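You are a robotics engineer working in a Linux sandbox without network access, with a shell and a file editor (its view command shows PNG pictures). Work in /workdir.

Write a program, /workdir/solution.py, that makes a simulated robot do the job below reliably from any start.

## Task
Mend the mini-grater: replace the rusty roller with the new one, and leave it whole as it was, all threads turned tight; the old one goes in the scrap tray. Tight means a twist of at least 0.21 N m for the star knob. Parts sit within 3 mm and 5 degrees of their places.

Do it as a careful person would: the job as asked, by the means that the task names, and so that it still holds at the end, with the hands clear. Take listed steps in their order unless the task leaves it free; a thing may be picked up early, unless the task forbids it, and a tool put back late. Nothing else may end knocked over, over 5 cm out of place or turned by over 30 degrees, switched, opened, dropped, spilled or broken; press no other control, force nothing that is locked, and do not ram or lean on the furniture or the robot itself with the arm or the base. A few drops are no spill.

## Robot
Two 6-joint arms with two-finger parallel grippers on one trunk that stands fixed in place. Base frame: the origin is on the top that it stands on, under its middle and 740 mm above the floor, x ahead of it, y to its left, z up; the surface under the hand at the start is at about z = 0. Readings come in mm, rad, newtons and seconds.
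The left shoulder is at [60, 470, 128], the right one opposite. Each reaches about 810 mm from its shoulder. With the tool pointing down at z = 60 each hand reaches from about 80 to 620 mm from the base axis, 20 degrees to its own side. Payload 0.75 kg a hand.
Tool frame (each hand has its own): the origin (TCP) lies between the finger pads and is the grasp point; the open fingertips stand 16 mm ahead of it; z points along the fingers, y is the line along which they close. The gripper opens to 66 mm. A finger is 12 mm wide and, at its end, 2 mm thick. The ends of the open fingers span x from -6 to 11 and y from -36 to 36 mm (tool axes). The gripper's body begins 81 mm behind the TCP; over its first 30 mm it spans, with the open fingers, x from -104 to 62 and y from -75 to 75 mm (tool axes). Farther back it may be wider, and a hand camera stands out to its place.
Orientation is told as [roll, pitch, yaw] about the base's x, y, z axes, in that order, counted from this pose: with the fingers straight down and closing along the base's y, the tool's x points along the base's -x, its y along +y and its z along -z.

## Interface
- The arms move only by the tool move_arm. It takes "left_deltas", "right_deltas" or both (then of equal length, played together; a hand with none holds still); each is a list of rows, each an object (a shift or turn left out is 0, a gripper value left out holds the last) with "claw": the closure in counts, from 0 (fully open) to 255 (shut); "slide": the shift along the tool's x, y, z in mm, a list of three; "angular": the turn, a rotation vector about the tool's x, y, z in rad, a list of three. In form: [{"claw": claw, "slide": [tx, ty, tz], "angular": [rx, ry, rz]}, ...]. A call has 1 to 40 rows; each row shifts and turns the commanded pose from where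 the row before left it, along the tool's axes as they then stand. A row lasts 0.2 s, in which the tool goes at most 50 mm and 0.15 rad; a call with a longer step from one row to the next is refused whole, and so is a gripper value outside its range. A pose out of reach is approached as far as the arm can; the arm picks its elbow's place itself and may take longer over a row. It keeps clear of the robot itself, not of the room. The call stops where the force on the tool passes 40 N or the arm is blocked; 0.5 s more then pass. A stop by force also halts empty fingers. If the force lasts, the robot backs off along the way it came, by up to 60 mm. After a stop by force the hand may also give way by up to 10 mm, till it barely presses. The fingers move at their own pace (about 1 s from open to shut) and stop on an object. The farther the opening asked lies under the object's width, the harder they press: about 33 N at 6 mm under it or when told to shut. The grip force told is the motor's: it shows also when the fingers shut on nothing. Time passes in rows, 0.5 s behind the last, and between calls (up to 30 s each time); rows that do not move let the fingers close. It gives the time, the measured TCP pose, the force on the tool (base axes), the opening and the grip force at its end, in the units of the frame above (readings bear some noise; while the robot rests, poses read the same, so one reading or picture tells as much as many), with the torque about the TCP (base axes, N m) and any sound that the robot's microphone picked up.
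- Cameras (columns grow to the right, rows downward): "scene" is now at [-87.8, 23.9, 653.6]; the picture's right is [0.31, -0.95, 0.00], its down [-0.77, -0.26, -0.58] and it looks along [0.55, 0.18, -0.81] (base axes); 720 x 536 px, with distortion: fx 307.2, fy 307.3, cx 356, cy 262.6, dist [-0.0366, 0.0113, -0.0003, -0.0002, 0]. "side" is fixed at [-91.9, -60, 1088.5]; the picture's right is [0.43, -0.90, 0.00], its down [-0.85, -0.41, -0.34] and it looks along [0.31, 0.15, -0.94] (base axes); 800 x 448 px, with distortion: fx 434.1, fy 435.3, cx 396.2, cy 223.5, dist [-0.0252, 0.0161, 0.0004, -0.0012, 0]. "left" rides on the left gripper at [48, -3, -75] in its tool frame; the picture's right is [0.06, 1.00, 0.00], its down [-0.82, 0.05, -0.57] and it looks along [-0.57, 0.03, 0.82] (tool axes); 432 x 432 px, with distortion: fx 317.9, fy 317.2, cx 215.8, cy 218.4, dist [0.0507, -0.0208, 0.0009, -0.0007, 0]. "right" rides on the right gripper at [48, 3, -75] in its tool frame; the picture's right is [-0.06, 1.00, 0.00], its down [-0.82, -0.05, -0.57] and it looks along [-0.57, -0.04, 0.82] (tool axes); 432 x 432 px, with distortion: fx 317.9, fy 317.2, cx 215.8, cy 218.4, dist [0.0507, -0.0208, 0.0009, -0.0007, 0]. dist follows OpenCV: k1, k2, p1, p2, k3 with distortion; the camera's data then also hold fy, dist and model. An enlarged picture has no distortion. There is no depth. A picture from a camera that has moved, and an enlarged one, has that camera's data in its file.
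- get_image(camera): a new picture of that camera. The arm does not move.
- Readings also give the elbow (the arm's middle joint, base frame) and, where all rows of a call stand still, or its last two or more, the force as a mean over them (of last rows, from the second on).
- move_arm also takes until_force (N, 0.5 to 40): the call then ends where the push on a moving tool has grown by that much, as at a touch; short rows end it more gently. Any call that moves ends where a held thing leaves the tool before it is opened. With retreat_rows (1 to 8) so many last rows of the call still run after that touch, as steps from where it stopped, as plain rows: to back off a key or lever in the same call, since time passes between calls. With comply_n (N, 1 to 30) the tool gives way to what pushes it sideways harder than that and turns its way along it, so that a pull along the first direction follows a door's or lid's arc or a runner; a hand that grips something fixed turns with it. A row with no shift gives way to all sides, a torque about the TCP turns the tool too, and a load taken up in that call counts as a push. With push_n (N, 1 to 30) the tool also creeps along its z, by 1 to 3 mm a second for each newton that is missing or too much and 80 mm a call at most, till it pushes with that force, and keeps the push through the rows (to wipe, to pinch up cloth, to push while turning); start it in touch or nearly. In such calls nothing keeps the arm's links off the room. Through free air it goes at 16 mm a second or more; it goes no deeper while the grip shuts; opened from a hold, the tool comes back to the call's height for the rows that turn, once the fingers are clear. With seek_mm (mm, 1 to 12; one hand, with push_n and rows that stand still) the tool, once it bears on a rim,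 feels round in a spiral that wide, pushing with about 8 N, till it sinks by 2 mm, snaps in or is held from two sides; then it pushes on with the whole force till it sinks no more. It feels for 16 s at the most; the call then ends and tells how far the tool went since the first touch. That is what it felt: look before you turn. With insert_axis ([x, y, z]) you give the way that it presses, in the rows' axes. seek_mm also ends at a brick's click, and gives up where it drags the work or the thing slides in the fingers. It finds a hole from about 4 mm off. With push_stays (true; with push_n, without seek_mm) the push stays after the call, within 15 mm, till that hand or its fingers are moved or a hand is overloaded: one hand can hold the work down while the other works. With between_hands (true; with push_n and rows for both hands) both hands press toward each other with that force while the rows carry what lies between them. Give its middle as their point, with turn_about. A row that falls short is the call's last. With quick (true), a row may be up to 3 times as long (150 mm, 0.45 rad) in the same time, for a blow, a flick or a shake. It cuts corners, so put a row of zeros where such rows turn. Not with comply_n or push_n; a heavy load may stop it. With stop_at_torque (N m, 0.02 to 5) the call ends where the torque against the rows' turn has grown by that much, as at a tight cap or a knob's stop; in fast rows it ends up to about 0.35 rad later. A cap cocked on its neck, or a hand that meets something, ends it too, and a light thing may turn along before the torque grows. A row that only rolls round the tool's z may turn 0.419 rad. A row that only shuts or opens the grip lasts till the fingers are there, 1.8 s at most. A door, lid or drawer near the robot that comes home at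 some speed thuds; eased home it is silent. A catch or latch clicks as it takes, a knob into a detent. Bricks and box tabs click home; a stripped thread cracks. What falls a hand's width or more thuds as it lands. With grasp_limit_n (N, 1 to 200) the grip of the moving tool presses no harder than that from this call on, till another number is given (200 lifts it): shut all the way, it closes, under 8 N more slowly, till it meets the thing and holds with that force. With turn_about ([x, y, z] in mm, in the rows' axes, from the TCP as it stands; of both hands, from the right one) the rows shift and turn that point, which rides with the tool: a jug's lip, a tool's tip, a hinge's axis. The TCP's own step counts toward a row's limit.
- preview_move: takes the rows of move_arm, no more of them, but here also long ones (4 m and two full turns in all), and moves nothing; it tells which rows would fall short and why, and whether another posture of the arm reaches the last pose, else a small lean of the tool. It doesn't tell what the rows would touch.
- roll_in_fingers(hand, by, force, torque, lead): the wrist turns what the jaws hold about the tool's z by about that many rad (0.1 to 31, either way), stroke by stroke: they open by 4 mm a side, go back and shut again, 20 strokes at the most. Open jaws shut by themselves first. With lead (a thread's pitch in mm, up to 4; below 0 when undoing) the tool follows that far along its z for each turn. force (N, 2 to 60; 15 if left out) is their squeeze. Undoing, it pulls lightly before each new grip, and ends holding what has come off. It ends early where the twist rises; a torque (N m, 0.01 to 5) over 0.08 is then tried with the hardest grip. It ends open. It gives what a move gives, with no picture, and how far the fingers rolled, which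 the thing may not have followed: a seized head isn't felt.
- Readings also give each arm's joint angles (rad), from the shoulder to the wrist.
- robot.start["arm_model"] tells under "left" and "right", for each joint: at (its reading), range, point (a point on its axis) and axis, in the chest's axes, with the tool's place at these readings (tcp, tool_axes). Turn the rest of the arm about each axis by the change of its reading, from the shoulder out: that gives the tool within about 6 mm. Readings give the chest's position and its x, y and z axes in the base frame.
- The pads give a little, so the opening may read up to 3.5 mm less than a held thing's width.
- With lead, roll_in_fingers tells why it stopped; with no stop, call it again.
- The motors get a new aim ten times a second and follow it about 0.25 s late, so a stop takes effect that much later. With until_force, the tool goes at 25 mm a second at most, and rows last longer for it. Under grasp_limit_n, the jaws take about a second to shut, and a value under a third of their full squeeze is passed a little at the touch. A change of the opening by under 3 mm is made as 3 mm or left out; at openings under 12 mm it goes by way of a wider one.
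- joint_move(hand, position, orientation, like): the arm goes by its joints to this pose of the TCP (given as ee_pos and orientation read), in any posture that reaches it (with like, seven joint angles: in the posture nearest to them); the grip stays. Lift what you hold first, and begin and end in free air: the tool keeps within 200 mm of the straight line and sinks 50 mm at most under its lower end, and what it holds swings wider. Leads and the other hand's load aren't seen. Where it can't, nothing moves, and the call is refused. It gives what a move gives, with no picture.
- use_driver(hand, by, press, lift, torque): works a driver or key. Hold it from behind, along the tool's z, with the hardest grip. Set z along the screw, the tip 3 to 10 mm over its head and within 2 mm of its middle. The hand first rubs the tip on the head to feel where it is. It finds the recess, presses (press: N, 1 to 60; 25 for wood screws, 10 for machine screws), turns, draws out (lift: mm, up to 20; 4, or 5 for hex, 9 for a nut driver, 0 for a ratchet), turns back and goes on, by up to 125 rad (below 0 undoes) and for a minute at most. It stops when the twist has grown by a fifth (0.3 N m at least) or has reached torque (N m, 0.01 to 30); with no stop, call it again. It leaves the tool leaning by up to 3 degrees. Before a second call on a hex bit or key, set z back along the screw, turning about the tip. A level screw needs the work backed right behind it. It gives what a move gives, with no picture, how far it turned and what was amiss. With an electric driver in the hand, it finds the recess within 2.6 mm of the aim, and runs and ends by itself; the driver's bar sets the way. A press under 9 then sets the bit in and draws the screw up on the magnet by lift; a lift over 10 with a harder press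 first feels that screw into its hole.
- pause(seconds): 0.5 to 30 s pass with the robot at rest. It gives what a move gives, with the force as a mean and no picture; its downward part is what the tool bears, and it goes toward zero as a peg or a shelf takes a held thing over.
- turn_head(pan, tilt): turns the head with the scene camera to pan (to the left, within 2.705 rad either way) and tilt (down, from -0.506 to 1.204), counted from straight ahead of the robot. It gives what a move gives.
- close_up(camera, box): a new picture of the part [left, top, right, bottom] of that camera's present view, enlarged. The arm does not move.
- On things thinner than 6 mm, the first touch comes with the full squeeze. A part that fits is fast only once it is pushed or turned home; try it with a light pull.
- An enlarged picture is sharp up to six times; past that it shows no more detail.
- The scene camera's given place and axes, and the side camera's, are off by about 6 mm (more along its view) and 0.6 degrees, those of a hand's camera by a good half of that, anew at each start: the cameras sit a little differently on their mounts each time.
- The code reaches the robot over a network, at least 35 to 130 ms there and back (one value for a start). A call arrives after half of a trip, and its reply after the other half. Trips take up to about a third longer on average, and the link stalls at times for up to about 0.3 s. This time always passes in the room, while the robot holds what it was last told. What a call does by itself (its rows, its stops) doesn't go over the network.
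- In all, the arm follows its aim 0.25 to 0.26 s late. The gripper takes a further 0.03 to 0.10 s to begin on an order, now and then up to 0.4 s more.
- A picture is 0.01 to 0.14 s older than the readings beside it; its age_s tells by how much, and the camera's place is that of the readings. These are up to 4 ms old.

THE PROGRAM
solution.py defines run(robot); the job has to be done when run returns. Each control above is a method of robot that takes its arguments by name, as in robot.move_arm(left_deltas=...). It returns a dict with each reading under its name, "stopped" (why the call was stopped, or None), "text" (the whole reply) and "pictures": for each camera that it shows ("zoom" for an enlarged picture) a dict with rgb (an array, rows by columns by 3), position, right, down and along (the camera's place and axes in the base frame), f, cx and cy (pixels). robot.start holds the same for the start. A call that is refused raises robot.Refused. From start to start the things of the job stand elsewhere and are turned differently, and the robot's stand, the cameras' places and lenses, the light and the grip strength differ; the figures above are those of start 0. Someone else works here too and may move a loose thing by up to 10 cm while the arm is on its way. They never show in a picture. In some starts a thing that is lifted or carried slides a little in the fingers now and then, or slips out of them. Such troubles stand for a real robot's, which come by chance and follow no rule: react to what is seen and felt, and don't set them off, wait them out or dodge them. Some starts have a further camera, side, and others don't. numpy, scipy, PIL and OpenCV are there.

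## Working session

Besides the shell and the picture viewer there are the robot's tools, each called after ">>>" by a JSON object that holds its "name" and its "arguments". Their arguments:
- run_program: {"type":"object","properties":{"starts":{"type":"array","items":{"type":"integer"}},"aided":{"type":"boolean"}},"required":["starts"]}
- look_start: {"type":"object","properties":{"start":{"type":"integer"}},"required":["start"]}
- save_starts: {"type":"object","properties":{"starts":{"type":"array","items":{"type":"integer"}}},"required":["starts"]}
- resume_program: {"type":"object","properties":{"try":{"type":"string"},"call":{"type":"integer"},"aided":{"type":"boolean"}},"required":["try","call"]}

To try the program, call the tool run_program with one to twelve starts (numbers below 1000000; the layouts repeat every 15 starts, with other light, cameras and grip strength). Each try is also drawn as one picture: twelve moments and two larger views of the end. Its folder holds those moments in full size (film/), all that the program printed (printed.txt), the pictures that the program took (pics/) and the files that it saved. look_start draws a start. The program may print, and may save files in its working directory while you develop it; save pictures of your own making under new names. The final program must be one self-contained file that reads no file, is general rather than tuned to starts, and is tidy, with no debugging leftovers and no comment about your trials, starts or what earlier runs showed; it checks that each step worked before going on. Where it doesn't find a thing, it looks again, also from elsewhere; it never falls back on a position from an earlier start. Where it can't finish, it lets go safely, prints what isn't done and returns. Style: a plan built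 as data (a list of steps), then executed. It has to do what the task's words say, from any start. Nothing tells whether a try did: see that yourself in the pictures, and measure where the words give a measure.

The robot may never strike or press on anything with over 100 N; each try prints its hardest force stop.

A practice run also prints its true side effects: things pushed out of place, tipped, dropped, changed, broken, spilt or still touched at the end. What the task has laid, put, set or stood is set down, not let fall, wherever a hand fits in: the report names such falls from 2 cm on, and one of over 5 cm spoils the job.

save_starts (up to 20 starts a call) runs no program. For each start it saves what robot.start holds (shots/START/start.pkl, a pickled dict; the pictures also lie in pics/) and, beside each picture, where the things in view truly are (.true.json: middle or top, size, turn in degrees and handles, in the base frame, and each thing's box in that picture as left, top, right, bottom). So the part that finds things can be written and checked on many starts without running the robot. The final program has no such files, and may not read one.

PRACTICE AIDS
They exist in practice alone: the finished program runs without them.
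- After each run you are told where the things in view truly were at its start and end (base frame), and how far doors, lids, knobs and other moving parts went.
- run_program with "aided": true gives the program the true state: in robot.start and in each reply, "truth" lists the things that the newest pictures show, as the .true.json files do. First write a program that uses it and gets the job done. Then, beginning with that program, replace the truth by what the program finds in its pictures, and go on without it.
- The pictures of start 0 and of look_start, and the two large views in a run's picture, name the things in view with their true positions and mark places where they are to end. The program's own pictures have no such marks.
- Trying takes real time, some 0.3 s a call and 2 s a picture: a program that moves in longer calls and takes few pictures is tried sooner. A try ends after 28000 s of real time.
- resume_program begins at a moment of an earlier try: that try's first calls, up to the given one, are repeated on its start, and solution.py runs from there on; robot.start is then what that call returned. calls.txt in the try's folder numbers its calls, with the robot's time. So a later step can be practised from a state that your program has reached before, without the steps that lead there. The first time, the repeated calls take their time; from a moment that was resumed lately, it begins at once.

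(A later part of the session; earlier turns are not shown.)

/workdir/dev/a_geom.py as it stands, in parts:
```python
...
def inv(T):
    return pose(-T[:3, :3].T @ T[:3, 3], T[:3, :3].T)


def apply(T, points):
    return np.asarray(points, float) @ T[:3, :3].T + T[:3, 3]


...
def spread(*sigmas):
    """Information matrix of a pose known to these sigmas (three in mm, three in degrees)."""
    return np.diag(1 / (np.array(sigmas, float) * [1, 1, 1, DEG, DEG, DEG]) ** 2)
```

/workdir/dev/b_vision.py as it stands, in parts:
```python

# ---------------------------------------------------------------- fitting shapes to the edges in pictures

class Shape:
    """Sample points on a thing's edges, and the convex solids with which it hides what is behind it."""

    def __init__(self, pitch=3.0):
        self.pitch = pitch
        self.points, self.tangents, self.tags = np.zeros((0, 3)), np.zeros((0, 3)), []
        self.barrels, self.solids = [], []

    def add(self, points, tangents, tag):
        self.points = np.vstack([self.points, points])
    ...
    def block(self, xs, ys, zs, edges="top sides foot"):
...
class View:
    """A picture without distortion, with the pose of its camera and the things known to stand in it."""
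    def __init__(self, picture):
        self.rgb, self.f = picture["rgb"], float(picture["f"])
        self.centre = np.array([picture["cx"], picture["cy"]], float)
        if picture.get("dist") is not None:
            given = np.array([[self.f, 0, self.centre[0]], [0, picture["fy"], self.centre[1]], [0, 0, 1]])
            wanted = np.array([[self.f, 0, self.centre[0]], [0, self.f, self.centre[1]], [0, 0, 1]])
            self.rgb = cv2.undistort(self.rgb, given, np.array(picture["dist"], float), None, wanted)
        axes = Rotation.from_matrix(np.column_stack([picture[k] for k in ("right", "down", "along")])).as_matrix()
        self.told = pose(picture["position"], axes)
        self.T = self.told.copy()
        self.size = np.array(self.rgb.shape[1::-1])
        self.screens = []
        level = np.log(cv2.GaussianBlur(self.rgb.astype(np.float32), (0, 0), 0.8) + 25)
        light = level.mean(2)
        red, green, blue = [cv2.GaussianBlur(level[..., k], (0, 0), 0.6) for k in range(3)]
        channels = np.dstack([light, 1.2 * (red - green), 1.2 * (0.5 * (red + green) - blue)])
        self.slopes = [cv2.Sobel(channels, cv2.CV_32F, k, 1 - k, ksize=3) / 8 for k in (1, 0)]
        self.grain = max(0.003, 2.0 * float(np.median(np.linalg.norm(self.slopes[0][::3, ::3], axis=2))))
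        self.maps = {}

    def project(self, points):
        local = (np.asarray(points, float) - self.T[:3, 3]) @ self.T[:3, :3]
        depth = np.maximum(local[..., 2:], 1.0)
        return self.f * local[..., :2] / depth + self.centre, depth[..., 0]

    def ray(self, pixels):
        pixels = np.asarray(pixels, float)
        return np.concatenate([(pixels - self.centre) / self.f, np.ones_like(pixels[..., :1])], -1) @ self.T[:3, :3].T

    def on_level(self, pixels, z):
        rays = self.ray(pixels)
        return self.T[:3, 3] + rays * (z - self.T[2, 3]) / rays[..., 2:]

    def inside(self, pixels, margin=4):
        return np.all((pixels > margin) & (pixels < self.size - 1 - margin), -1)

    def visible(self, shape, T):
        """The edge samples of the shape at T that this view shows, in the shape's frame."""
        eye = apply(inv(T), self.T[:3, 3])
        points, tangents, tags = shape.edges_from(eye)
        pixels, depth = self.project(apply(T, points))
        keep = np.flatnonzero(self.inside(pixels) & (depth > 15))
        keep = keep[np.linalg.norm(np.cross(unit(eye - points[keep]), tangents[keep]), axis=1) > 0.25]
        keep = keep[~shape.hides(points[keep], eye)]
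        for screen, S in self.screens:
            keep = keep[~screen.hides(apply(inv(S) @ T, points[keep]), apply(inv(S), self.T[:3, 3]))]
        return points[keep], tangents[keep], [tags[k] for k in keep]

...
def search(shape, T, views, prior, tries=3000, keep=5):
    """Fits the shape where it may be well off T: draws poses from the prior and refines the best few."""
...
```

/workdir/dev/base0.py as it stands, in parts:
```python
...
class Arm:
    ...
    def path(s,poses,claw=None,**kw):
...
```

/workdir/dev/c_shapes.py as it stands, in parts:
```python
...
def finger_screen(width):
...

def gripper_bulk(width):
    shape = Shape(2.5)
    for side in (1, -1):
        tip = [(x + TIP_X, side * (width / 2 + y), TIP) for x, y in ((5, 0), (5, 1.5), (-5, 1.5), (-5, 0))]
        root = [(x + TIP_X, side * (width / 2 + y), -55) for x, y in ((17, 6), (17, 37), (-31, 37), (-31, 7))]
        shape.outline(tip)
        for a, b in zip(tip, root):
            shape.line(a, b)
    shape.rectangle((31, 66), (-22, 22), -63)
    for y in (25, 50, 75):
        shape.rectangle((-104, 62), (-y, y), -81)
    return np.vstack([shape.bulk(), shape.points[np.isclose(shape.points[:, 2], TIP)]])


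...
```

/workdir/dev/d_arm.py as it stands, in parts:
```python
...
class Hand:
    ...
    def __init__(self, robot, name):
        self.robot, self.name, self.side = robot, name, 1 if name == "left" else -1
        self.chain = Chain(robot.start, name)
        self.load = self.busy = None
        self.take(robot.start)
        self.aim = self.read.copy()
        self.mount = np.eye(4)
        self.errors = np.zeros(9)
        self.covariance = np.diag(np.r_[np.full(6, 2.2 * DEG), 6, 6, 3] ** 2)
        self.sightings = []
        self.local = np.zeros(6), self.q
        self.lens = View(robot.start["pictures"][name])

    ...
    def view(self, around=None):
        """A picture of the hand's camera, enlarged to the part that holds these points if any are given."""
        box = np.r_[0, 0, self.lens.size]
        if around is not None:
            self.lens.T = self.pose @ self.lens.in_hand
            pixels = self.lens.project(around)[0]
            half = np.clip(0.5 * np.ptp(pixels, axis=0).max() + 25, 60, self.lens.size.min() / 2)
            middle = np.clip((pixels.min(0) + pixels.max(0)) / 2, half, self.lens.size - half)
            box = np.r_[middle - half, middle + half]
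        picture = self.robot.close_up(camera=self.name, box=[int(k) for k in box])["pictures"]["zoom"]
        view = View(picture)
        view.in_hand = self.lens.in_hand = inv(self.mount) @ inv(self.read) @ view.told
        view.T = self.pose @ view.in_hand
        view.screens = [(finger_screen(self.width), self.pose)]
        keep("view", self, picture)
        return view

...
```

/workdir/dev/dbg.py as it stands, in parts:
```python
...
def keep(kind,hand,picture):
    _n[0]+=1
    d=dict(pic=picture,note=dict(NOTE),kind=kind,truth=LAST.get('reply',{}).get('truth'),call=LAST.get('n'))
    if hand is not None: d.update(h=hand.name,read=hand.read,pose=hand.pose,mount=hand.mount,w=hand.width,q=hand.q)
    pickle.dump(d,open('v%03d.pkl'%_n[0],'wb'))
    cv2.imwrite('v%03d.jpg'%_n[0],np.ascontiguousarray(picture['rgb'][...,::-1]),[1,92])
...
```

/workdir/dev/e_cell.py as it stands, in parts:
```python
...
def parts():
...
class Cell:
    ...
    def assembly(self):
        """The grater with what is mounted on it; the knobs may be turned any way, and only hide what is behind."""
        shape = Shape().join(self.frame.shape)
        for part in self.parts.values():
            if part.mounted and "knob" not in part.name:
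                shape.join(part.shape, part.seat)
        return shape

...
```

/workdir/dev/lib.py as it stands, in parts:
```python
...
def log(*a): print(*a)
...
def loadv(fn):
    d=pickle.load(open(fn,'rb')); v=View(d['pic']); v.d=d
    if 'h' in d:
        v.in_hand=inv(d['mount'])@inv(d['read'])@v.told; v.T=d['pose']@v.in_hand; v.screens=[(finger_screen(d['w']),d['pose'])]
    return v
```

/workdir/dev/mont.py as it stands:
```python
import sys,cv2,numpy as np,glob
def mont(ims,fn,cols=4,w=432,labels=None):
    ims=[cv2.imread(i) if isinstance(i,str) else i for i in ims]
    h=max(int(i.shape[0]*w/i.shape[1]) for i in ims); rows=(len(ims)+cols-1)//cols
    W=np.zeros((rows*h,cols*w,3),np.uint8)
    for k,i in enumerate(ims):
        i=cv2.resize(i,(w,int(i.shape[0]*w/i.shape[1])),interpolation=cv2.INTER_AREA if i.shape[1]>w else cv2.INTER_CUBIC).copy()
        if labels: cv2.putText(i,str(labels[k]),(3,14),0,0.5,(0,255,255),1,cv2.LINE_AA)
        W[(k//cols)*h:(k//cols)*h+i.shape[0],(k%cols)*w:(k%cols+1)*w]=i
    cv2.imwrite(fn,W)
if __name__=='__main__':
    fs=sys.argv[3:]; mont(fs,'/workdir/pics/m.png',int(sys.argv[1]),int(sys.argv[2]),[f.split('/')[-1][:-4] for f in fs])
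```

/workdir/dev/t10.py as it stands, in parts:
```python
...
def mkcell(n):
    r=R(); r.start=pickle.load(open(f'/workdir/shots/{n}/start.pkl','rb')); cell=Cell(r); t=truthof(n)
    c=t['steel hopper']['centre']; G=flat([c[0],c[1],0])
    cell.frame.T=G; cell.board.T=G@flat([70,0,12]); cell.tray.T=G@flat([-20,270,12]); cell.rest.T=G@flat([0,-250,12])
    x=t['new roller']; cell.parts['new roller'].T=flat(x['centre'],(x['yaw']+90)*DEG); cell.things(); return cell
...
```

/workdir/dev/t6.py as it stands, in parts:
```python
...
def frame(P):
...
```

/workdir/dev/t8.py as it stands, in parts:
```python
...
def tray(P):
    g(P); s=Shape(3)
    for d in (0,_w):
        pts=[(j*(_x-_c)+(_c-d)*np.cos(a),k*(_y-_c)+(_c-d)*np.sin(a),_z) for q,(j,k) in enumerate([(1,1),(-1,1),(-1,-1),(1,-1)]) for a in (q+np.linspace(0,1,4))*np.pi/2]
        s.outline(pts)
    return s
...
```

View /workdir/pics/m1.png

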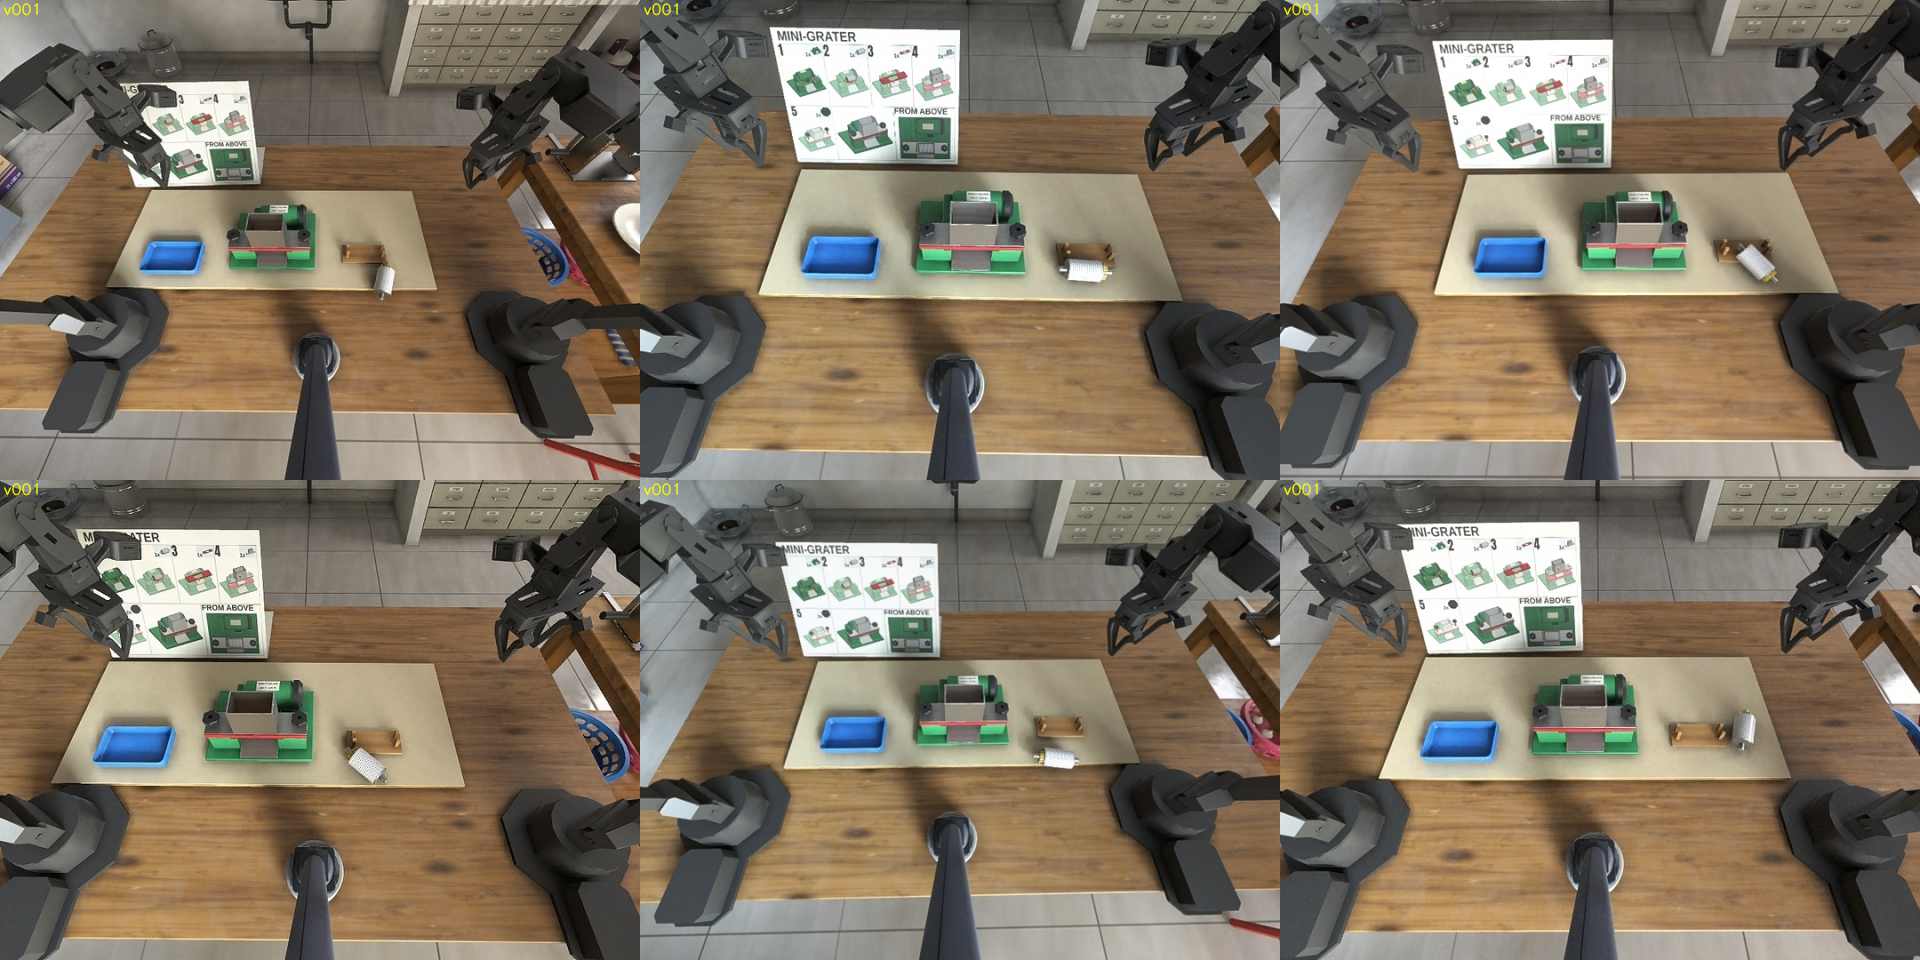

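View /workdir/pics/m.png

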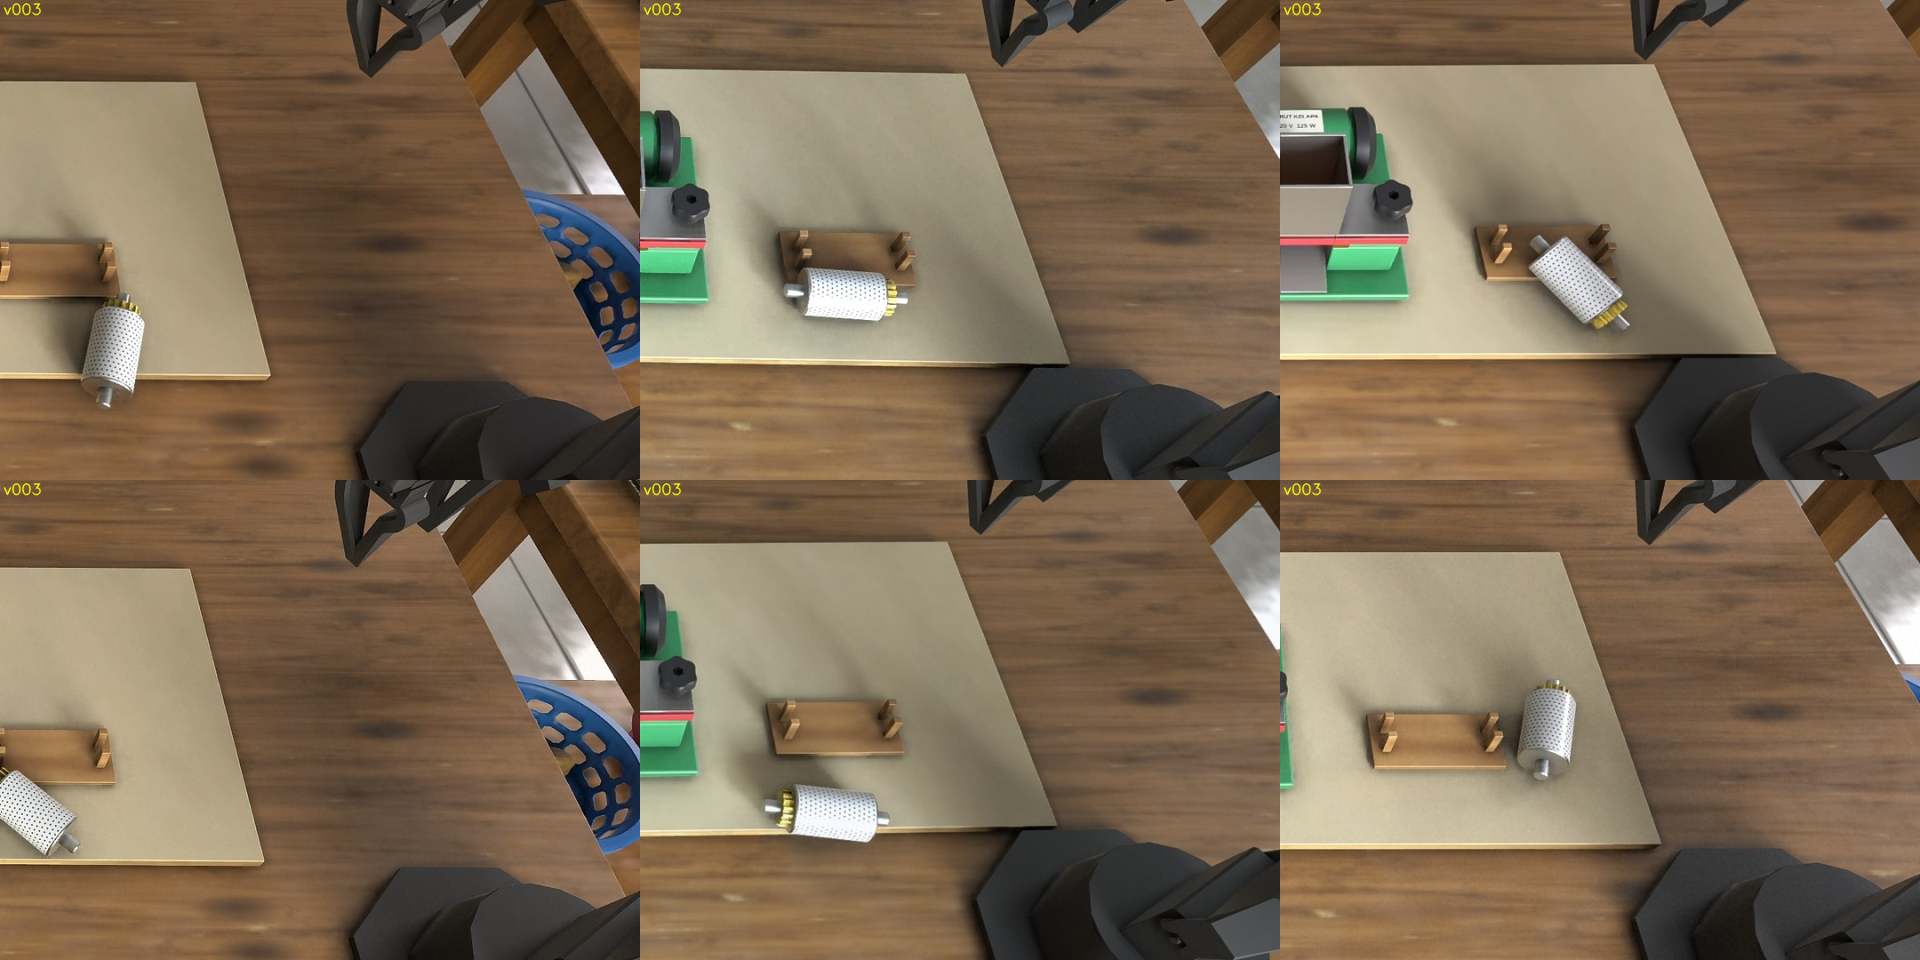

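```bash
cd /workdir; cat > dev/t11.py <<'E'
import sys; sys.path.insert(0,'/workdir/dev')
from lib import *
import t10
def chan(rgb):
    l=np.log(cv2.GaussianBlur(rgb.astype(np.float32),(0,0),1.2)+25); return np.dstack([l.mean(2),l[...,0]-l[...,1],(l[...,0]+l[...,1])/2-l[...,2]])
for n in (1,3,4,8,11,13):
  for k in (2,6):
    v=loadv(f'runs/034_start{n}/v00{k}.pkl'); cell=t10.mkcell(n); G=cell.frame.T
    fit=search(cell.assembly(),G,[v],spread(8,8,8,.6,.6,.6)); v.T=G@inv(fit.T)@v.T
    c=chan(v.rgb); R=cell.parts['new roller'].T
    def s(T,p):
        px=v.project(apply(T,p))[0].round().astype(int).clip(0,v.size-1); return np.median(c[px[:,1],px[:,0]],0)
    print(n,k,'%.2f'%fit.score,'board',s(G,[(150,200,12),(150,-200,12),(200,0,12)]),'green',s(G,[(-38,80,25),(-38,-80,25),(110,105,25)]),'blue',s(cell.tray.T,[(0,0,4)]),'rest',s(cell.rest.T,[(15,0,5)]),'white',s(R,[(0,0,21),(0,-20,21)]),'gear',s(R,[(0,35,16)]),'knob',s(G,[(-8,88,114),(-8,-88,114)]),'hop',s(G,[(0,58,93),(0,-58,93)]),s(G,[(-26,0,130)]),'table',s(G,[(-180,100,0)]))
E
OMP_NUM_THREADS=1 python3 dev/t11.py; ls runs/033_start0 | head -30; grep -n "==" runs/033_start0/printed.txt
```

```text
1 2 0.85 board [5.13 0.08 0.22] green [ 4.56 -0.68  0.04] blue [ 4.84 -0.6  -0.79] rest [4.79 0.27 0.48] white [ 5.4 -0.  -0. ] gear [4.75 0.1  0.38] knob [4.25 0.02 0.01] hop [4.81 0.03 0.07] [4.96 0.1  0.2 ] table [4.86 0.24 0.44]
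1 6 0.77 board [5.12 0.08 0.2 ] green [ 4.54 -0.67  0.04] blue [ 4.84 -0.62 -0.83] rest [4.79 0.26 0.48] white [ 5.34 -0.   -0.01] gear [4.67 0.11 0.5 ] knob [ 4.22  0.01 -0.01] hop [4.74 0.03 0.08] [4.99 0.07 0.16] table [4.9  0.24 0.43]
3 2 0.82 board [5.11 0.04 0.16] green [ 4.66 -0.72  0.  ] blue [ 4.78 -0.61 -0.83] rest [4.69 0.19 0.37] white [ 5.44 -0.05 -0.06] gear [5.23 0.03 0.37] knob [ 4.33 -0.03 -0.06] hop [ 4.9  -0.02 -0.02] [5.13 0.03 0.1 ] table [4.36 0.17 0.3 ]
3 6 0.79 board [5.1  0.05 0.18] green [ 4.64 -0.72  0.03] blue [ 4.76 -0.61 -0.8 ] rest [4.68 0.21 0.41] white [ 5.39 -0.03 -0.04] gear [5.15 0.06 0.5 ] knob [ 4.33 -0.01 -0.03] hop [ 4.94 -0.02 -0.  ] [5.18 0.04 0.11] table [4.35 0.18 0.31]
4 2 0.82 board [5.11 0.07 0.2 ] green [ 4.69 -0.7   0.02] blue [ 4.83 -0.6  -0.81] rest [4.91 0.04 0.07] white [ 5.4  -0.01 -0.02] gear [4.84 0.12 0.63] knob [ 4.34  0.   -0.03] hop [4.89 0.01 0.01] [5.18 0.05 0.12] table [4.35 0.2  0.33]
4 6 0.70 board [4.99 0.04 0.16] green [ 4.63 -0.64 -0.  ] blue [ 4.68 -0.59 -0.83] rest [4.34 0.19 0.33] white [ 5.26 -0.04 -0.06] gear [4.87 0.04 0.23] knob [ 4.26 -0.03 -0.06] hop [ 4.84 -0.03 -0.03] [5.17 0.04 0.03] table [4.28 0.17 0.28]
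8 2 0.85 board [5.18 0.07 0.21] green [ 4.56 -0.67  0.06] blue [ 4.89 -0.61 -0.78] rest [4.94 0.24 0.49] white [ 5.45 -0.01 -0.  ] gear [4.59 0.11 0.59] knob [4.27 0.01 0.  ] hop [4.84 0.03 0.07] [4.97 0.09 0.2 ] table [4.88 0.22 0.45]
8 6 0.73 board [5.17 0.07 0.18] green [ 4.55 -0.66  0.04] blue [ 4.88 -0.62 -0.82] rest [4.95 0.24 0.47] white [ 5.47 -0.01 -0.03] gear [4.86 0.1  0.52] knob [ 4.3  -0.   -0.02] hop [4.79 0.02 0.03] [5.01 0.08 0.13] table [4.9  0.22 0.41]
11 2 0.81 board [5.07 0.04 0.17] green [ 4.6  -0.71  0.01] blue [ 4.76 -0.62 -0.82] rest [4.86 0.22 0.43] white [ 5.44 -0.04 -0.05] gear [4.91 0.07 0.61] knob [ 4.28 -0.03 -0.04] hop [ 4.86 -0.02  0.  ] [5.07 0.03 0.11] table [4.33 0.17 0.32]
11 6 0.72 board [5.14 0.03 0.16] green [ 4.71 -0.69  0.02] blue [ 4.81 -0.62 -0.81] rest [4.9  0.21 0.43] white [ 5.5  -0.04 -0.04] gear [4.98 0.06 0.52] knob [ 4.4  -0.04 -0.04] hop [ 4.95 -0.04 -0.01] [5.27 0.06 0.06] table [4.45 0.16 0.31]
13 2 0.81 board [5.1  0.06 0.2 ] green [ 4.58 -0.71  0.03] blue [ 4.85 -0.62 -0.81] rest [4.96 0.23 0.45] white [ 5.31 -0.01 -0.03] gear [5.03 0.05 0.19] knob [ 4.31 -0.   -0.03] hop [ 4.92 -0.    0.  ] [5.06 0.04 0.12] table [4.84 0.21 0.4 ]
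13 6 0.80 board [5.19 0.04 0.18] green [ 4.67 -0.7   0.02] blue [ 4.93 -0.64 -0.82] rest [5.03 0.22 0.44] white [ 5.38 -0.03 -0.04] gear [4.88 0.08 0.48] knob [ 4.39 -0.02 -0.04] hop [ 5.02 -0.02 -0.02] [5.24 0.03 0.08] table [4.93 0.19 0.37]
calls.txt
film
film.png
pics
printed.txt
solution.py
v001.jpg
v001.pkl
v002.jpg
v002.pkl
v003.jpg
v003.pkl
v004.jpg
v004.pkl
v005.jpg
v005.pkl
v006.jpg
v006.pkl
v007.jpg
v007.pkl
v008.jpg
v008.pkl
v009.jpg
v009.pkl
v010.jpg
v010.pkl
v011.jpg
v011.pkl
v012.jpg
v012.pkl
1:== call 2 t 5.1 v 0 survey()
19:== call 28 t 43.1 v 12 calibrate()
38:== call 141 t 311.5 v 17 take_off('left knob',)
57:== call 254 t 583.4 v 22 take_off('right knob',)
69:== call 278 t 616.7 v 26 take_off('hopper',)
80:== call 308 t 652.9 v 30 take_off('clamp',)
93:== call 338 t 690.9 v 35 scrap('rusty roller',)
114:== call 378 t 736.5 v 44 put_on('new roller',)
135:== call 416 t 781.6 v 53 put_on('clamp',)
169:== call 481 t 850.5 v 66 put_on('hopper',)
189:== call 516 t 894.0 v 75 put_on('left knob',)
206:== call 609 t 1164.5 v 77 screw_tight('left knob',)
227:== call 638 t 1201.0 v 86 put_on('right knob',)
241:== call 727 t 1470.2 v 88 screw_tight('right knob',)
245:== call 730 t 1475.6 v 88 clear_away()
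```

```bash
cd /workdir; sed -n 80,170p runs/033_start0/printed.txt | cut -c1-220; python3 dev/mont.py 5 384 runs/033_start0/v0{31,32,33,34,35,41,42,43,44,53,55,56,57,58,59,60,63,64,65,66}.jpg
```

```text
== call 308 t 652.9 v 30 take_off('clamp',)
   travel left [466.51 144.25  68.49] [334.94  61.76 124.42] [272.62  22.68 121.76] [265.69  18.34 119.  ]
   bearings left [265.32  17.28 118.48] 0.82 424 [-0.76 -0.63  0.19  0.1  -0.35  0.26]
   lined up in 3 [ 0.02  0.6  -0.03 -0.15 -0.16]
   at [ 0.01 -0.69  1.   -0.07  0.11  0.16]
   draw 0.3,-0.7,4.8|-12 -0.2,0.2,7.7|-12 0.2,-0.3,13.2|-11 0.3,-0.7,19.7|-12 -0.0,0.0,25.4|-12
   grip rusty roller 41.3 0.74 174 [-0.26 -0.1  -0.63  0.02 -0.29  0.06]
   travel left [265.66  17.39 109.75] [265.66  17.39 125.97] [262.64  60.35 151.86] [255.57 160.61 151.72] [246.48 289.51  96.91]
   sight tray 0.98 44 [ 0.17 -2.4  -2.13 -0.09 -0.19  0.23]
   travel left [245.33 289.54  97.09] [246.67 287.12  74.77]
   grip rusty roller 41.3 0.8 171 [ 0.46 -0.16  1.21  0.02  0.14 -0.29]
   lower -0.8,0.0,4.5|6 -0.4,0.4,0.8|11 0.1,-0.3,0.4|22
   sight rusty roller 0.87 189 [ 2.83 -0.64  1.23 -0.32  0.02 -0.12]
== call 338 t 690.9 v 35 scrap('rusty roller',)
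   travel left [246.72 286.4   81.69] [246.72 286.4   85.99] [300. 330. 280.]
   travel right [ 298.77 -331.4   279.4 ] [ 200.44 -210.52   82.03] [ 200.44 -210.52   78.  ]
   sight new roller 0.77 191 [ 3.21  1.88  1.03  0.06 -0.28 -0.23]
   lined up in 0 [ 0.33 -0.17 -0.24 -0.07 -0.35]
   at [-0.36  0.06 -0.29  0.17  0.09  0.36]
   draw -0.7,-1.5,3.9|-13 -0.2,-0.7,9.0|-13 -0.2,-0.4,15.6|-13
   grip new roller 41.3 0.77 181 [-0.72 -0.33  0.58  0.1  -0.31  0.4 ]
   travel right [ 203.31 -209.29   57.6 ] [ 203.31 -209.29   84.1 ] [233.53 -99.01 151.36] [257.02 -13.24 149.53] [265.42  17.39 124.73] [265.42  17.39 121.51]
   bearings right [264.68  16.8  122.3 ] 0.88 106 [ 0.79  0.57 -1.45  0.56 -0.45 -0.05]
   grip new roller 41.3 0.75 181 [ 0.98  0.12 -1.   -0.03  0.08 -0.11]
   lined up in 3 [-0.05  0.36  0.06 -0.   -0.18]
   bearings right [265.92  18.85 107.29] 0.82 128 [-0.25 -0.14  0.59  0.3  -0.08  0.05]
   grip new roller 41.3 0.77 173 [-0.42  0.17  0.29 -0.03 -0.01 -0.06]
   lined up in 5 [-0.18  0.36  0.04 -0.07 -0.01]
   sink [ 0.27 -0.61 -4.4  -0.45  0.22 -0.1 ] -5.0
   grip new roller 41.3 0.72 175 [-0.74 -0.04  0.08  0.01  0.47  0.04]
   lower -0.6,0.8,0.6|0 -0.3,0.8,-0.6|6 0.5,2.0,-0.4|18
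   seated -0.2726190480111086
   bearings right [266.88  21.32 116.73] 0.75 369 [-0.   -0.44 -0.04  0.49 -0.09 -0.02]
   sight new roller 0.76 188 [ 0.17  1.97  0.15 -1.19  0.   -0.28]
== call 378 t 736.5 v 44 put_on('new roller',)
   travel right [266.94  20.94 116.91] [266.94  20.94 122.6 ] [ 300. -330.  280.]
   travel left [298.12 330.47 279.27] [466.5  144.36  64.09]
   sight clamp 0.98 344 [ 0.58 -0.83 -0.11 -0.15  0.29  0.07]
   lined up in 0 [ 0.3  -0.78 -0.13 -0.34  0.1 ]
   at [-0.16  0.67  0.85  0.07  0.27 -0.11]
   draw -0.6,0.5,2.5|-9 -1.4,1.0,8.8|-11 -1.9,1.2,13.7|-12
   grip clamp 55.4 0.97 330 [ 0.4   0.06 -0.45 -0.28 -0.24 -0.14]
   travel left [464.89 145.28  42.3 ] [437.42 128.24 117.19] [265.71  21.75 148.5 ]
   bearings left [265.2   21.46 142.7 ] 0.77 363 [-0.48 -0.66  0.06  0.23 -0.36  0.37]
   grip clamp 55.4 0.93 330 [-0.12 -0.36  0.15  0.2   0.18  0.01]
   lined up in 1 [ 0.24 -0.3  -0.34  0.11  0.03]
   bearings left [265.76  22.1  135.44] 0.67 284 [-0.17 -0.72 -0.01  0.18  0.08 -0.19]
   grip clamp 55.4 0.95 330 [ 0.01  0.34 -0.13  0.09 -0.06  0.11]
   lined up in 7 [ 0.41  0.05 -0.12 -0.02 -0.02]
   sink [-0.61 -0.87 -3.52  0.23  0.11  0.03] -4.2
   grip clamp 55.4 0.98 330 [ 0.19 -0.01  0.45 -0.06  0.66 -0.  ]
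   lower -1.1,-0.4,13.7|1 0.2,-0.3,6.2|5 0.3,-0.8,3.3|5 0.2,-0.5,-0.4|17
   seated -0.3830421705915654
   bearings left [266.08  22.16 134.03] 0.84 688 [-0.49  0.56  0.57 -0.03 -0.24  0.02]
   sight clamp 0.96 315 [ 0.05 -0.28 -0.16  0.15  0.23  0.08]
== call 416 t 781.6 v 53 put_on('clamp',)
   travel left [265.68  22.8  134.55] [309.54 125.42 137.25] [369.05 264.68 118.02] [369.05 264.68 115.02]
   sight hopper 1.0 286 [ 0.3  -0.98 -0.29  0.01 -0.25  0.07]
   lined up in 0 [-0.56 -0.23  0.03 -0.16  0.01]
   at [ 0.53  0.25 -0.32 -0.    0.2  -0.01]
   draw -0.9,0.6,3.8|-11 -1.1,-0.4,9.0|-13 -1.8,-0.1,14.3|-12
   grip hopper 51.5 0.84 310 [-0.04  0.06 -0.02 -0.09 -0.27 -0.07]
   travel left [367.46 263.64  92.14] [333.56 182.9  167.92] [305.32 115.62 186.  ] [265.77  21.43 198.05]
   bearings left [265.1   21.02 194.82] 0.82 415 [0.12 0.15 0.51 0.06 0.12 0.39]
   grip hopper 51.5 0.96 304 [-0.54 -0.63 -0.06 -0.25  0.09 -0.02]
   lined up in 9 [-0.48 -0.08 -0.06  0.23  0.03]
   bearings left [266.28  23.44 184.32] 0.84 368 [-0.49 -0.7  -0.12 -0.04 -0.11  0.22]
   grip hopper 51.5 0.87 310 [ 0.75  0.47  0.45  0.34 -0.09 -0.02]
   lined up in 2 [-0.43 -0.27  0.18 -0.01  0.1 ]
   sink [ 0.51 -1.    3.77 -0.68 -0.15 -0.09] 0.5
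   sink [ 0.47 -2.06  1.47 -0.45 -0.03 -0.21] 1.0
   sink [ 0.42 -3.25 -0.62 -0.17  0.09 -0.27] 3.5
   grip hopper 51.5 0.9 311 [ 2.83  0.25 -0.26 -0.09  3.39 -0.09]
   lower -0.6,-2.2,13.6|4 -0.4,-3.7,11.0|13
   not in [-0.19 -5.7  11.04 -1.57 -0.41 -0.25]
   draw -0.4,-0.3,6.9|-9 0.2,-0.8,10.8|-10 0.4,0.1,17.7|-9
   grip hopper 51.5 0.93 309 [ 5.45  0.12 -0.33  0.06  5.82 -0.06]
   lined up in 0 [-0.35 -0.18 -0.15 -0.34 -0.22]
   bearings left [265.53  24.86 185.3 ] 0.86 273 [ 0.69 -0.71  0.99  0.32  0.06  0.07]
   grip hopper 51.5 0.9 309 [ 0.11 -0.52  0.49 -0.11 -0.05 -0.08]
   lined up in 9 [ 0.25  0.03 -0.08  0.08  0.02]
   sink [ 0.66  0.1   4.4  -0.4  -0.51  0.04] 10.6
   sink [ 0.75 -1.5   2.22 -0.4  -0.51 -0.01] 8.2
   sink [ 0.93 -3.81 -1.16 -0.4  -0.51 -0.01] 1.5
   grip hopper 51.5 0.92 295 [ 3.67 -0.12 -0.5   0.12  4.2  -0.01]
   lower -1.2,-1.4,6.3|0 -1.2,-0.1,1.9|7 -1.0,-0.1,0.5|16
   seated 0.4970895182428876
   bearings left [264.23  26.03 196.42] 0.87 638 [ 0.69 -0.02 -1.04  0.09  0.02 -0.37]
   sight hopper 0.92 280 [-0.49 -0.32  0.01 -0.21  0.33 -0.16]
== call 481 t 850.5 v 66 put_on('hopper',)
   travel left [264.9   26.01 195.37] [264.9   26.01 197.73] [266.19  61.91 199.12] [268.05 113.76 192.93] [270.2  173.58 115.  ] [270.35 177.57 101.92] [270.35 177.57  67.96]
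```

View /workdir/pics/m.png

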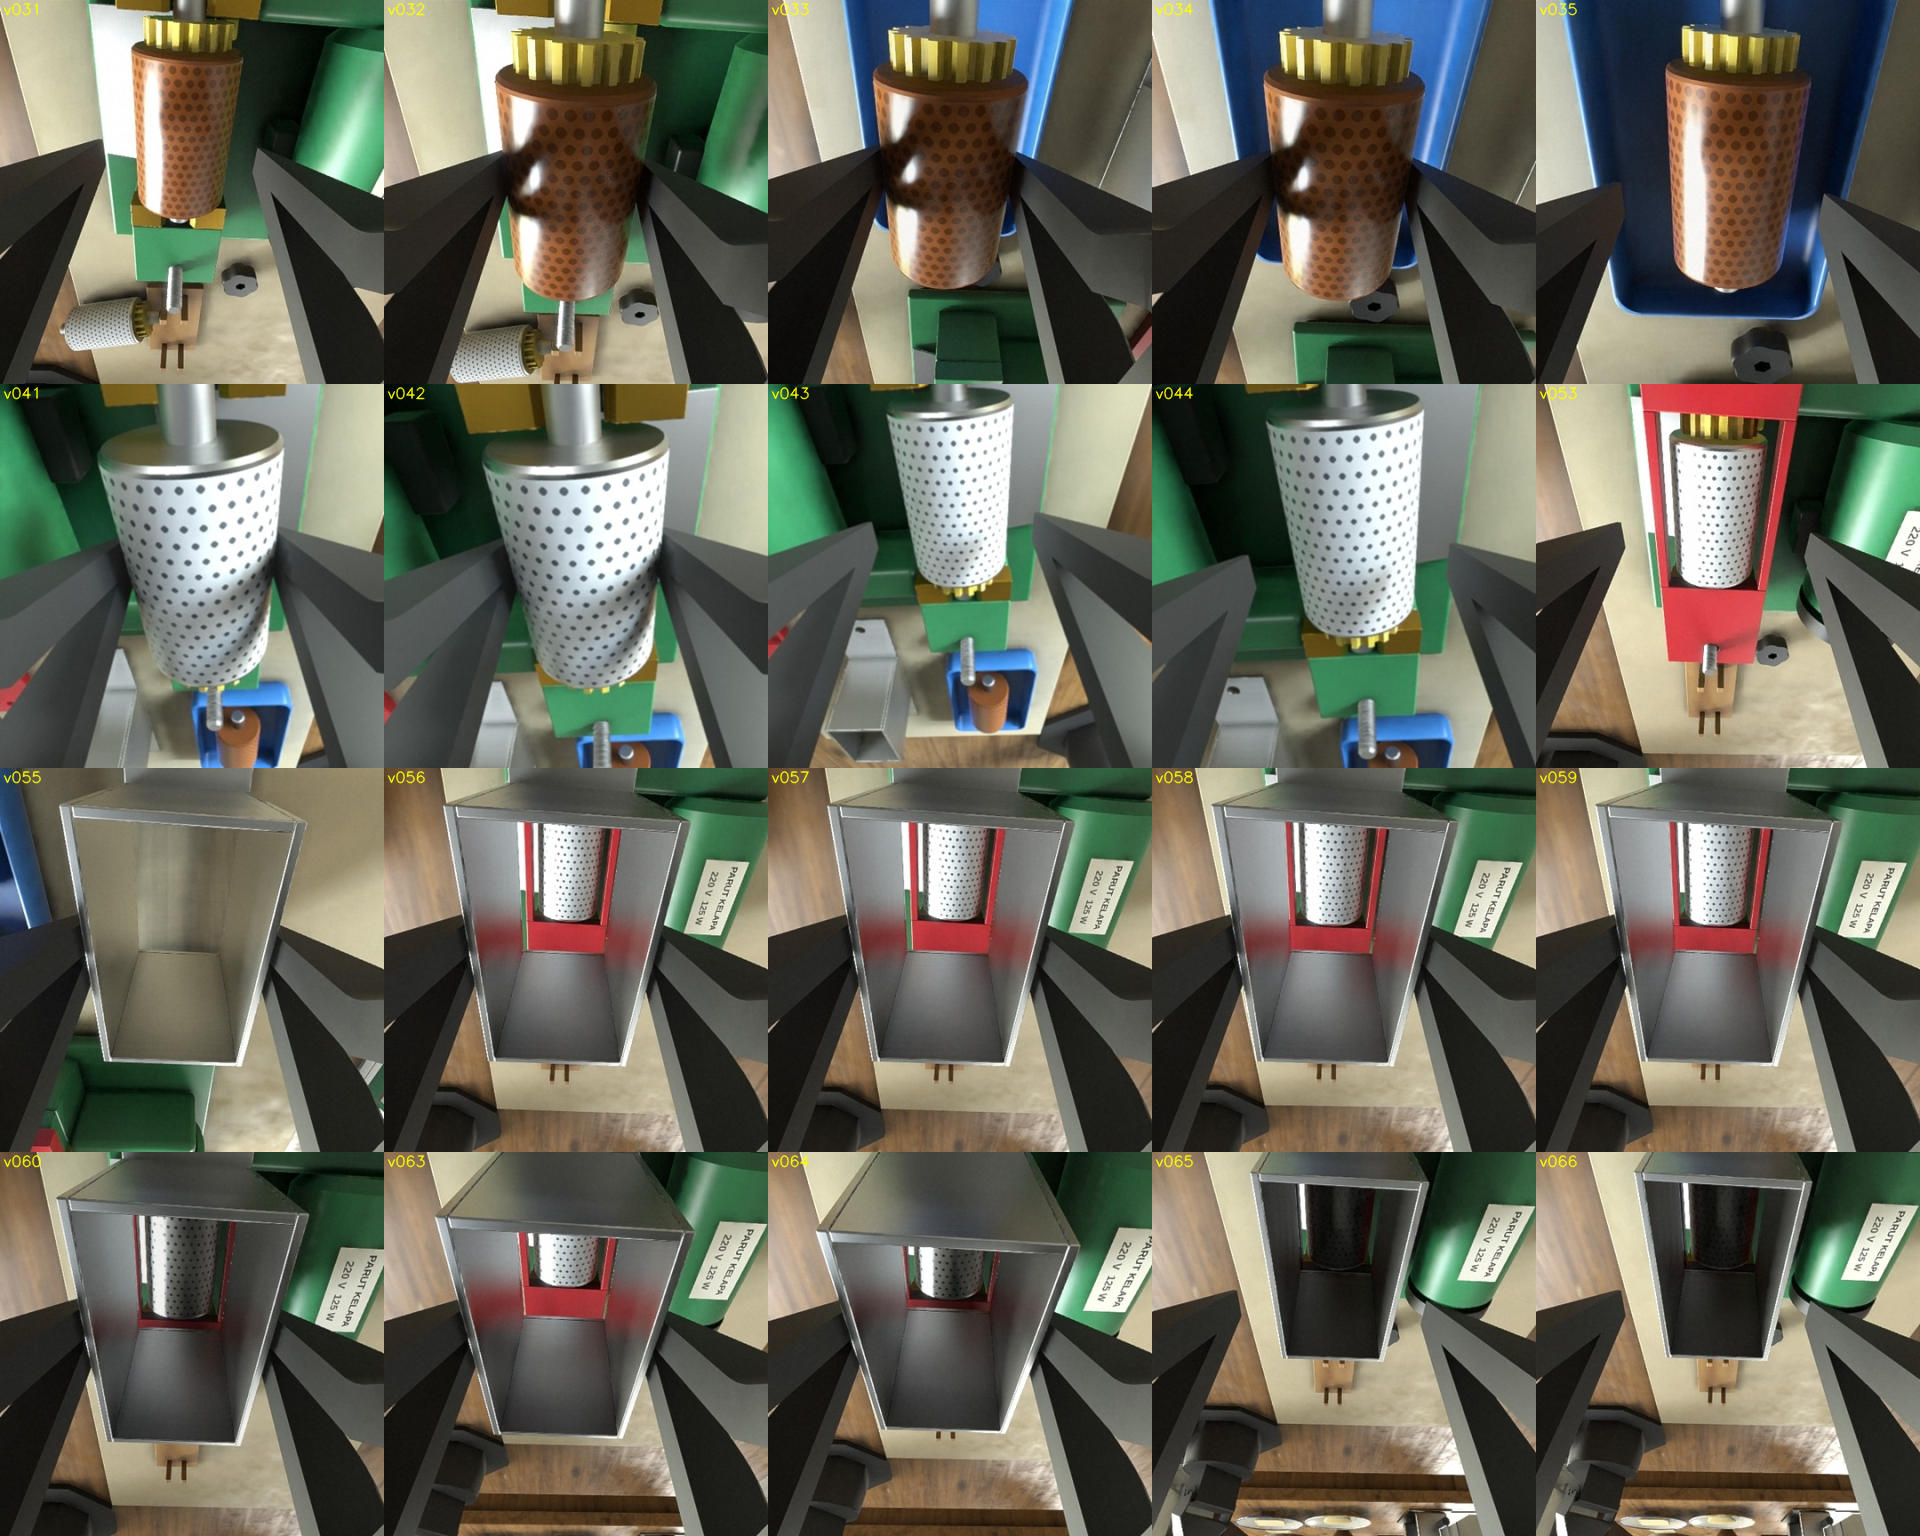

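```bash
cd /workdir; cp -r dev dev_v1; python3 - <<'E'
import re
p='dev/b_vision.py'; s=open(p).read()
s=s.replace('''# ---------------------------------------------------------------- fitting shapes to the edges in pictures

''','''# ---------------------------------------------------------------- fitting shapes to the edges in pictures

# Logarithmic lightness, red over green and yellow over blue: the usual values, and how far they vary.
COLOURS = {"green": ((4.6, -0.69, 0.02), (0.6, 0.2, 0.2)), "blue": ((4.8, -0.61, -0.81), (0.6, 0.2, 0.25)),
           "red": ((4.7, 1.0, 0.4), (0.6, 0.3, 0.3)), "rust": ((4.6, 0.48, 0.62), (0.6, 0.14, 0.22)),
           "wood": ((4.8, 0.23, 0.44), (0.5, 0.09, 0.13)), "beige": ((5.1, 0.06, 0.19), (0.4, 0.07, 0.09)),
           "yellow": ((4.9, 0.07, 0.6), (0.6, 0.09, 0.22)), "white": ((5.4, -0.02, -0.03), (0.35, 0.08, 0.1)),
           "black": ((4.15, 0.0, -0.02), (0.35, 0.1, 0.1))}


''')
s=s.replace('''        self.slopes = [''','''        self.colours = cv2.GaussianBlur(channels / np.float32([1, 1.2, 1.2]), (0, 0), 1.5)
        self.slopes = [''')
s=s.replace('''    def ray(self, pixels):
        pixels = np.asarray(pixels, float)
        return np.concatenate([(pixels - self.centre) / self.f, np.ones_like(pixels[..., :1])], -1) @ self.T[:3, :3].T

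    def on_level(self, pixels, z):
        rays = self.ray(pixels)
        return self.T[:3, 3] + rays * (z - self.T[2, 3]) / rays[..., 2:]

''','''    def box(self, points=None, margin=25):
        """The part of the picture that holds these points; all of it if none are given."""
        if points is None:
            return [0, 0, *self.size.tolist()]
        pixels = self.project(points)[0]
        share = np.clip(((np.ptp(pixels, axis=0) + 2 * margin) / self.size).max(), 5 * margin / self.size.max(), 1)
        half = self.size * max(share, 1 / 6) / 2
        middle = np.clip((pixels.min(0) + pixels.max(0)) / 2, half, self.size - half)
        return np.r_[middle - half, middle + half].astype(int).tolist()

''')
s=s.replace('''    def visible(self, shape, T):''','''    def likeness(self, colour, points):
        """How well the picture shows that colour at these points, from 0 to 1."""
        pixels = self.project(points)[0]
        cells = np.clip(np.round(pixels).astype(int), 0, self.size - 1)
        usual, leeway = COLOURS[colour]
        return np.exp(-0.5 * np.sum(((self.colours[cells[..., 1], cells[..., 0]] - usual) / leeway) ** 2, -1)) * self.inside(pixels)

    def visible(self, shape, T):''')
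open(p,'w').write(s)

p='dev/c_shapes.py'; s=open(p).read()
s=s.replace('''def gripper_bulk(width):''','''def gripper_screen(width):
    shape = finger_screen(width)
    shape.block((-104, 66), (-75, 75), (-250, -78), "")
    return shape


def gripper_bulk(width):''')
open(p,'w').write(s)

p='dev/d_arm.py'; s=open(p).read()
a=s.index('        box = np.r_[0, 0, self.lens.size]'); b=s.index('        view = View(picture)')
s=s[:a]+'''        if around is not None:
            self.lens.T = self.pose @ self.lens.in_hand
        picture = self.robot.close_up(camera=self.name, box=self.lens.box(around))["pictures"]["zoom"]
'''+s[b:]
s=s.replace("self.load = self.busy = None","self.load = None")
s+='''

class Head:
    """The camera on the head. What it sees of the grater fixes the frame in which all poses are counted."""

    def __init__(self, robot):
        self.robot, self.mount = robot, np.eye(4)
        self.lens = View(robot.start["pictures"]["scene"])

    def turn(self, pan, tilt=1.0):
        self.robot.turn_head(pan=pan, tilt=tilt)
        self.view()

    def view(self, around=None):
        picture = self.robot.close_up(camera="scene", box=self.lens.box(around, 10))["pictures"]["zoom"]
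        view = View(picture)
        view.T = self.lens.T = view.told @ self.mount
        keep("head", None, picture)
        return view

    def doubt(self, T):
        """Covariance that the unknown seat of the camera lends to a thing seen at T."""
        lever = np.eye(6)
        lever[:3, 3:] = np.cross(T[:3, 3] - self.lens.T[:3, 3], np.eye(3))
        return lever @ np.linalg.inv(spread(8, 8, 8, 0.6, 0.6, 0.6)) @ lever.T
'''
open(p,'w').write(s)
E
python3 - <<'E'
import cv2,numpy as np
def chan(f):
    rgb=cv2.imread(f)[...,::-1]; l=np.log(cv2.GaussianBlur(rgb.astype(np.float32),(0,0),2)+25); return np.dstack([l.mean(2),l[...,0]-l[...,1],(l[...,0]+l[...,1])/2-l[...,2]])
np.set_printoptions(precision=2,suppress=True)
c=chan('/workdir/runs/033_start0/v035.jpg'); print([c[y,x] for x,y in ((230,150),(250,230),(260,120),(160,150))])
c=chan('/workdir/runs/033_start0/v043.jpg'); print([c[y,x] for x,y in ((250,365),(245,375))])
c=chan('/workdir/runs/033_start0/v053.jpg'); print([c[y,x] for x,y in ((200,255),(200,10))])
c=chan('/workdir/runs/034_start3/v003.jpg'); print([c[y,x] for x,y in ((50,273),(30,273))])
E
```

```text
[array([4.22, 0.4 , 0.68], dtype=float32), array([4.54, 0.3 , 0.4 ], dtype=float32), array([4.45, 0.32, 0.41], dtype=float32), array([5.06, 0.35, 0.5 ], dtype=float32)]
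[array([4.83, 0.33, 0.48], dtype=float32), array([4.89, 0.24, 0.34], dtype=float32)]
[array([4.89, 0.97, 0.42], dtype=float32), array([4.77, 1.13, 0.48], dtype=float32)]
[array([5.07, 0.61, 0.26], dtype=float32), array([5.09, 0.67, 0.28], dtype=float32)]
```

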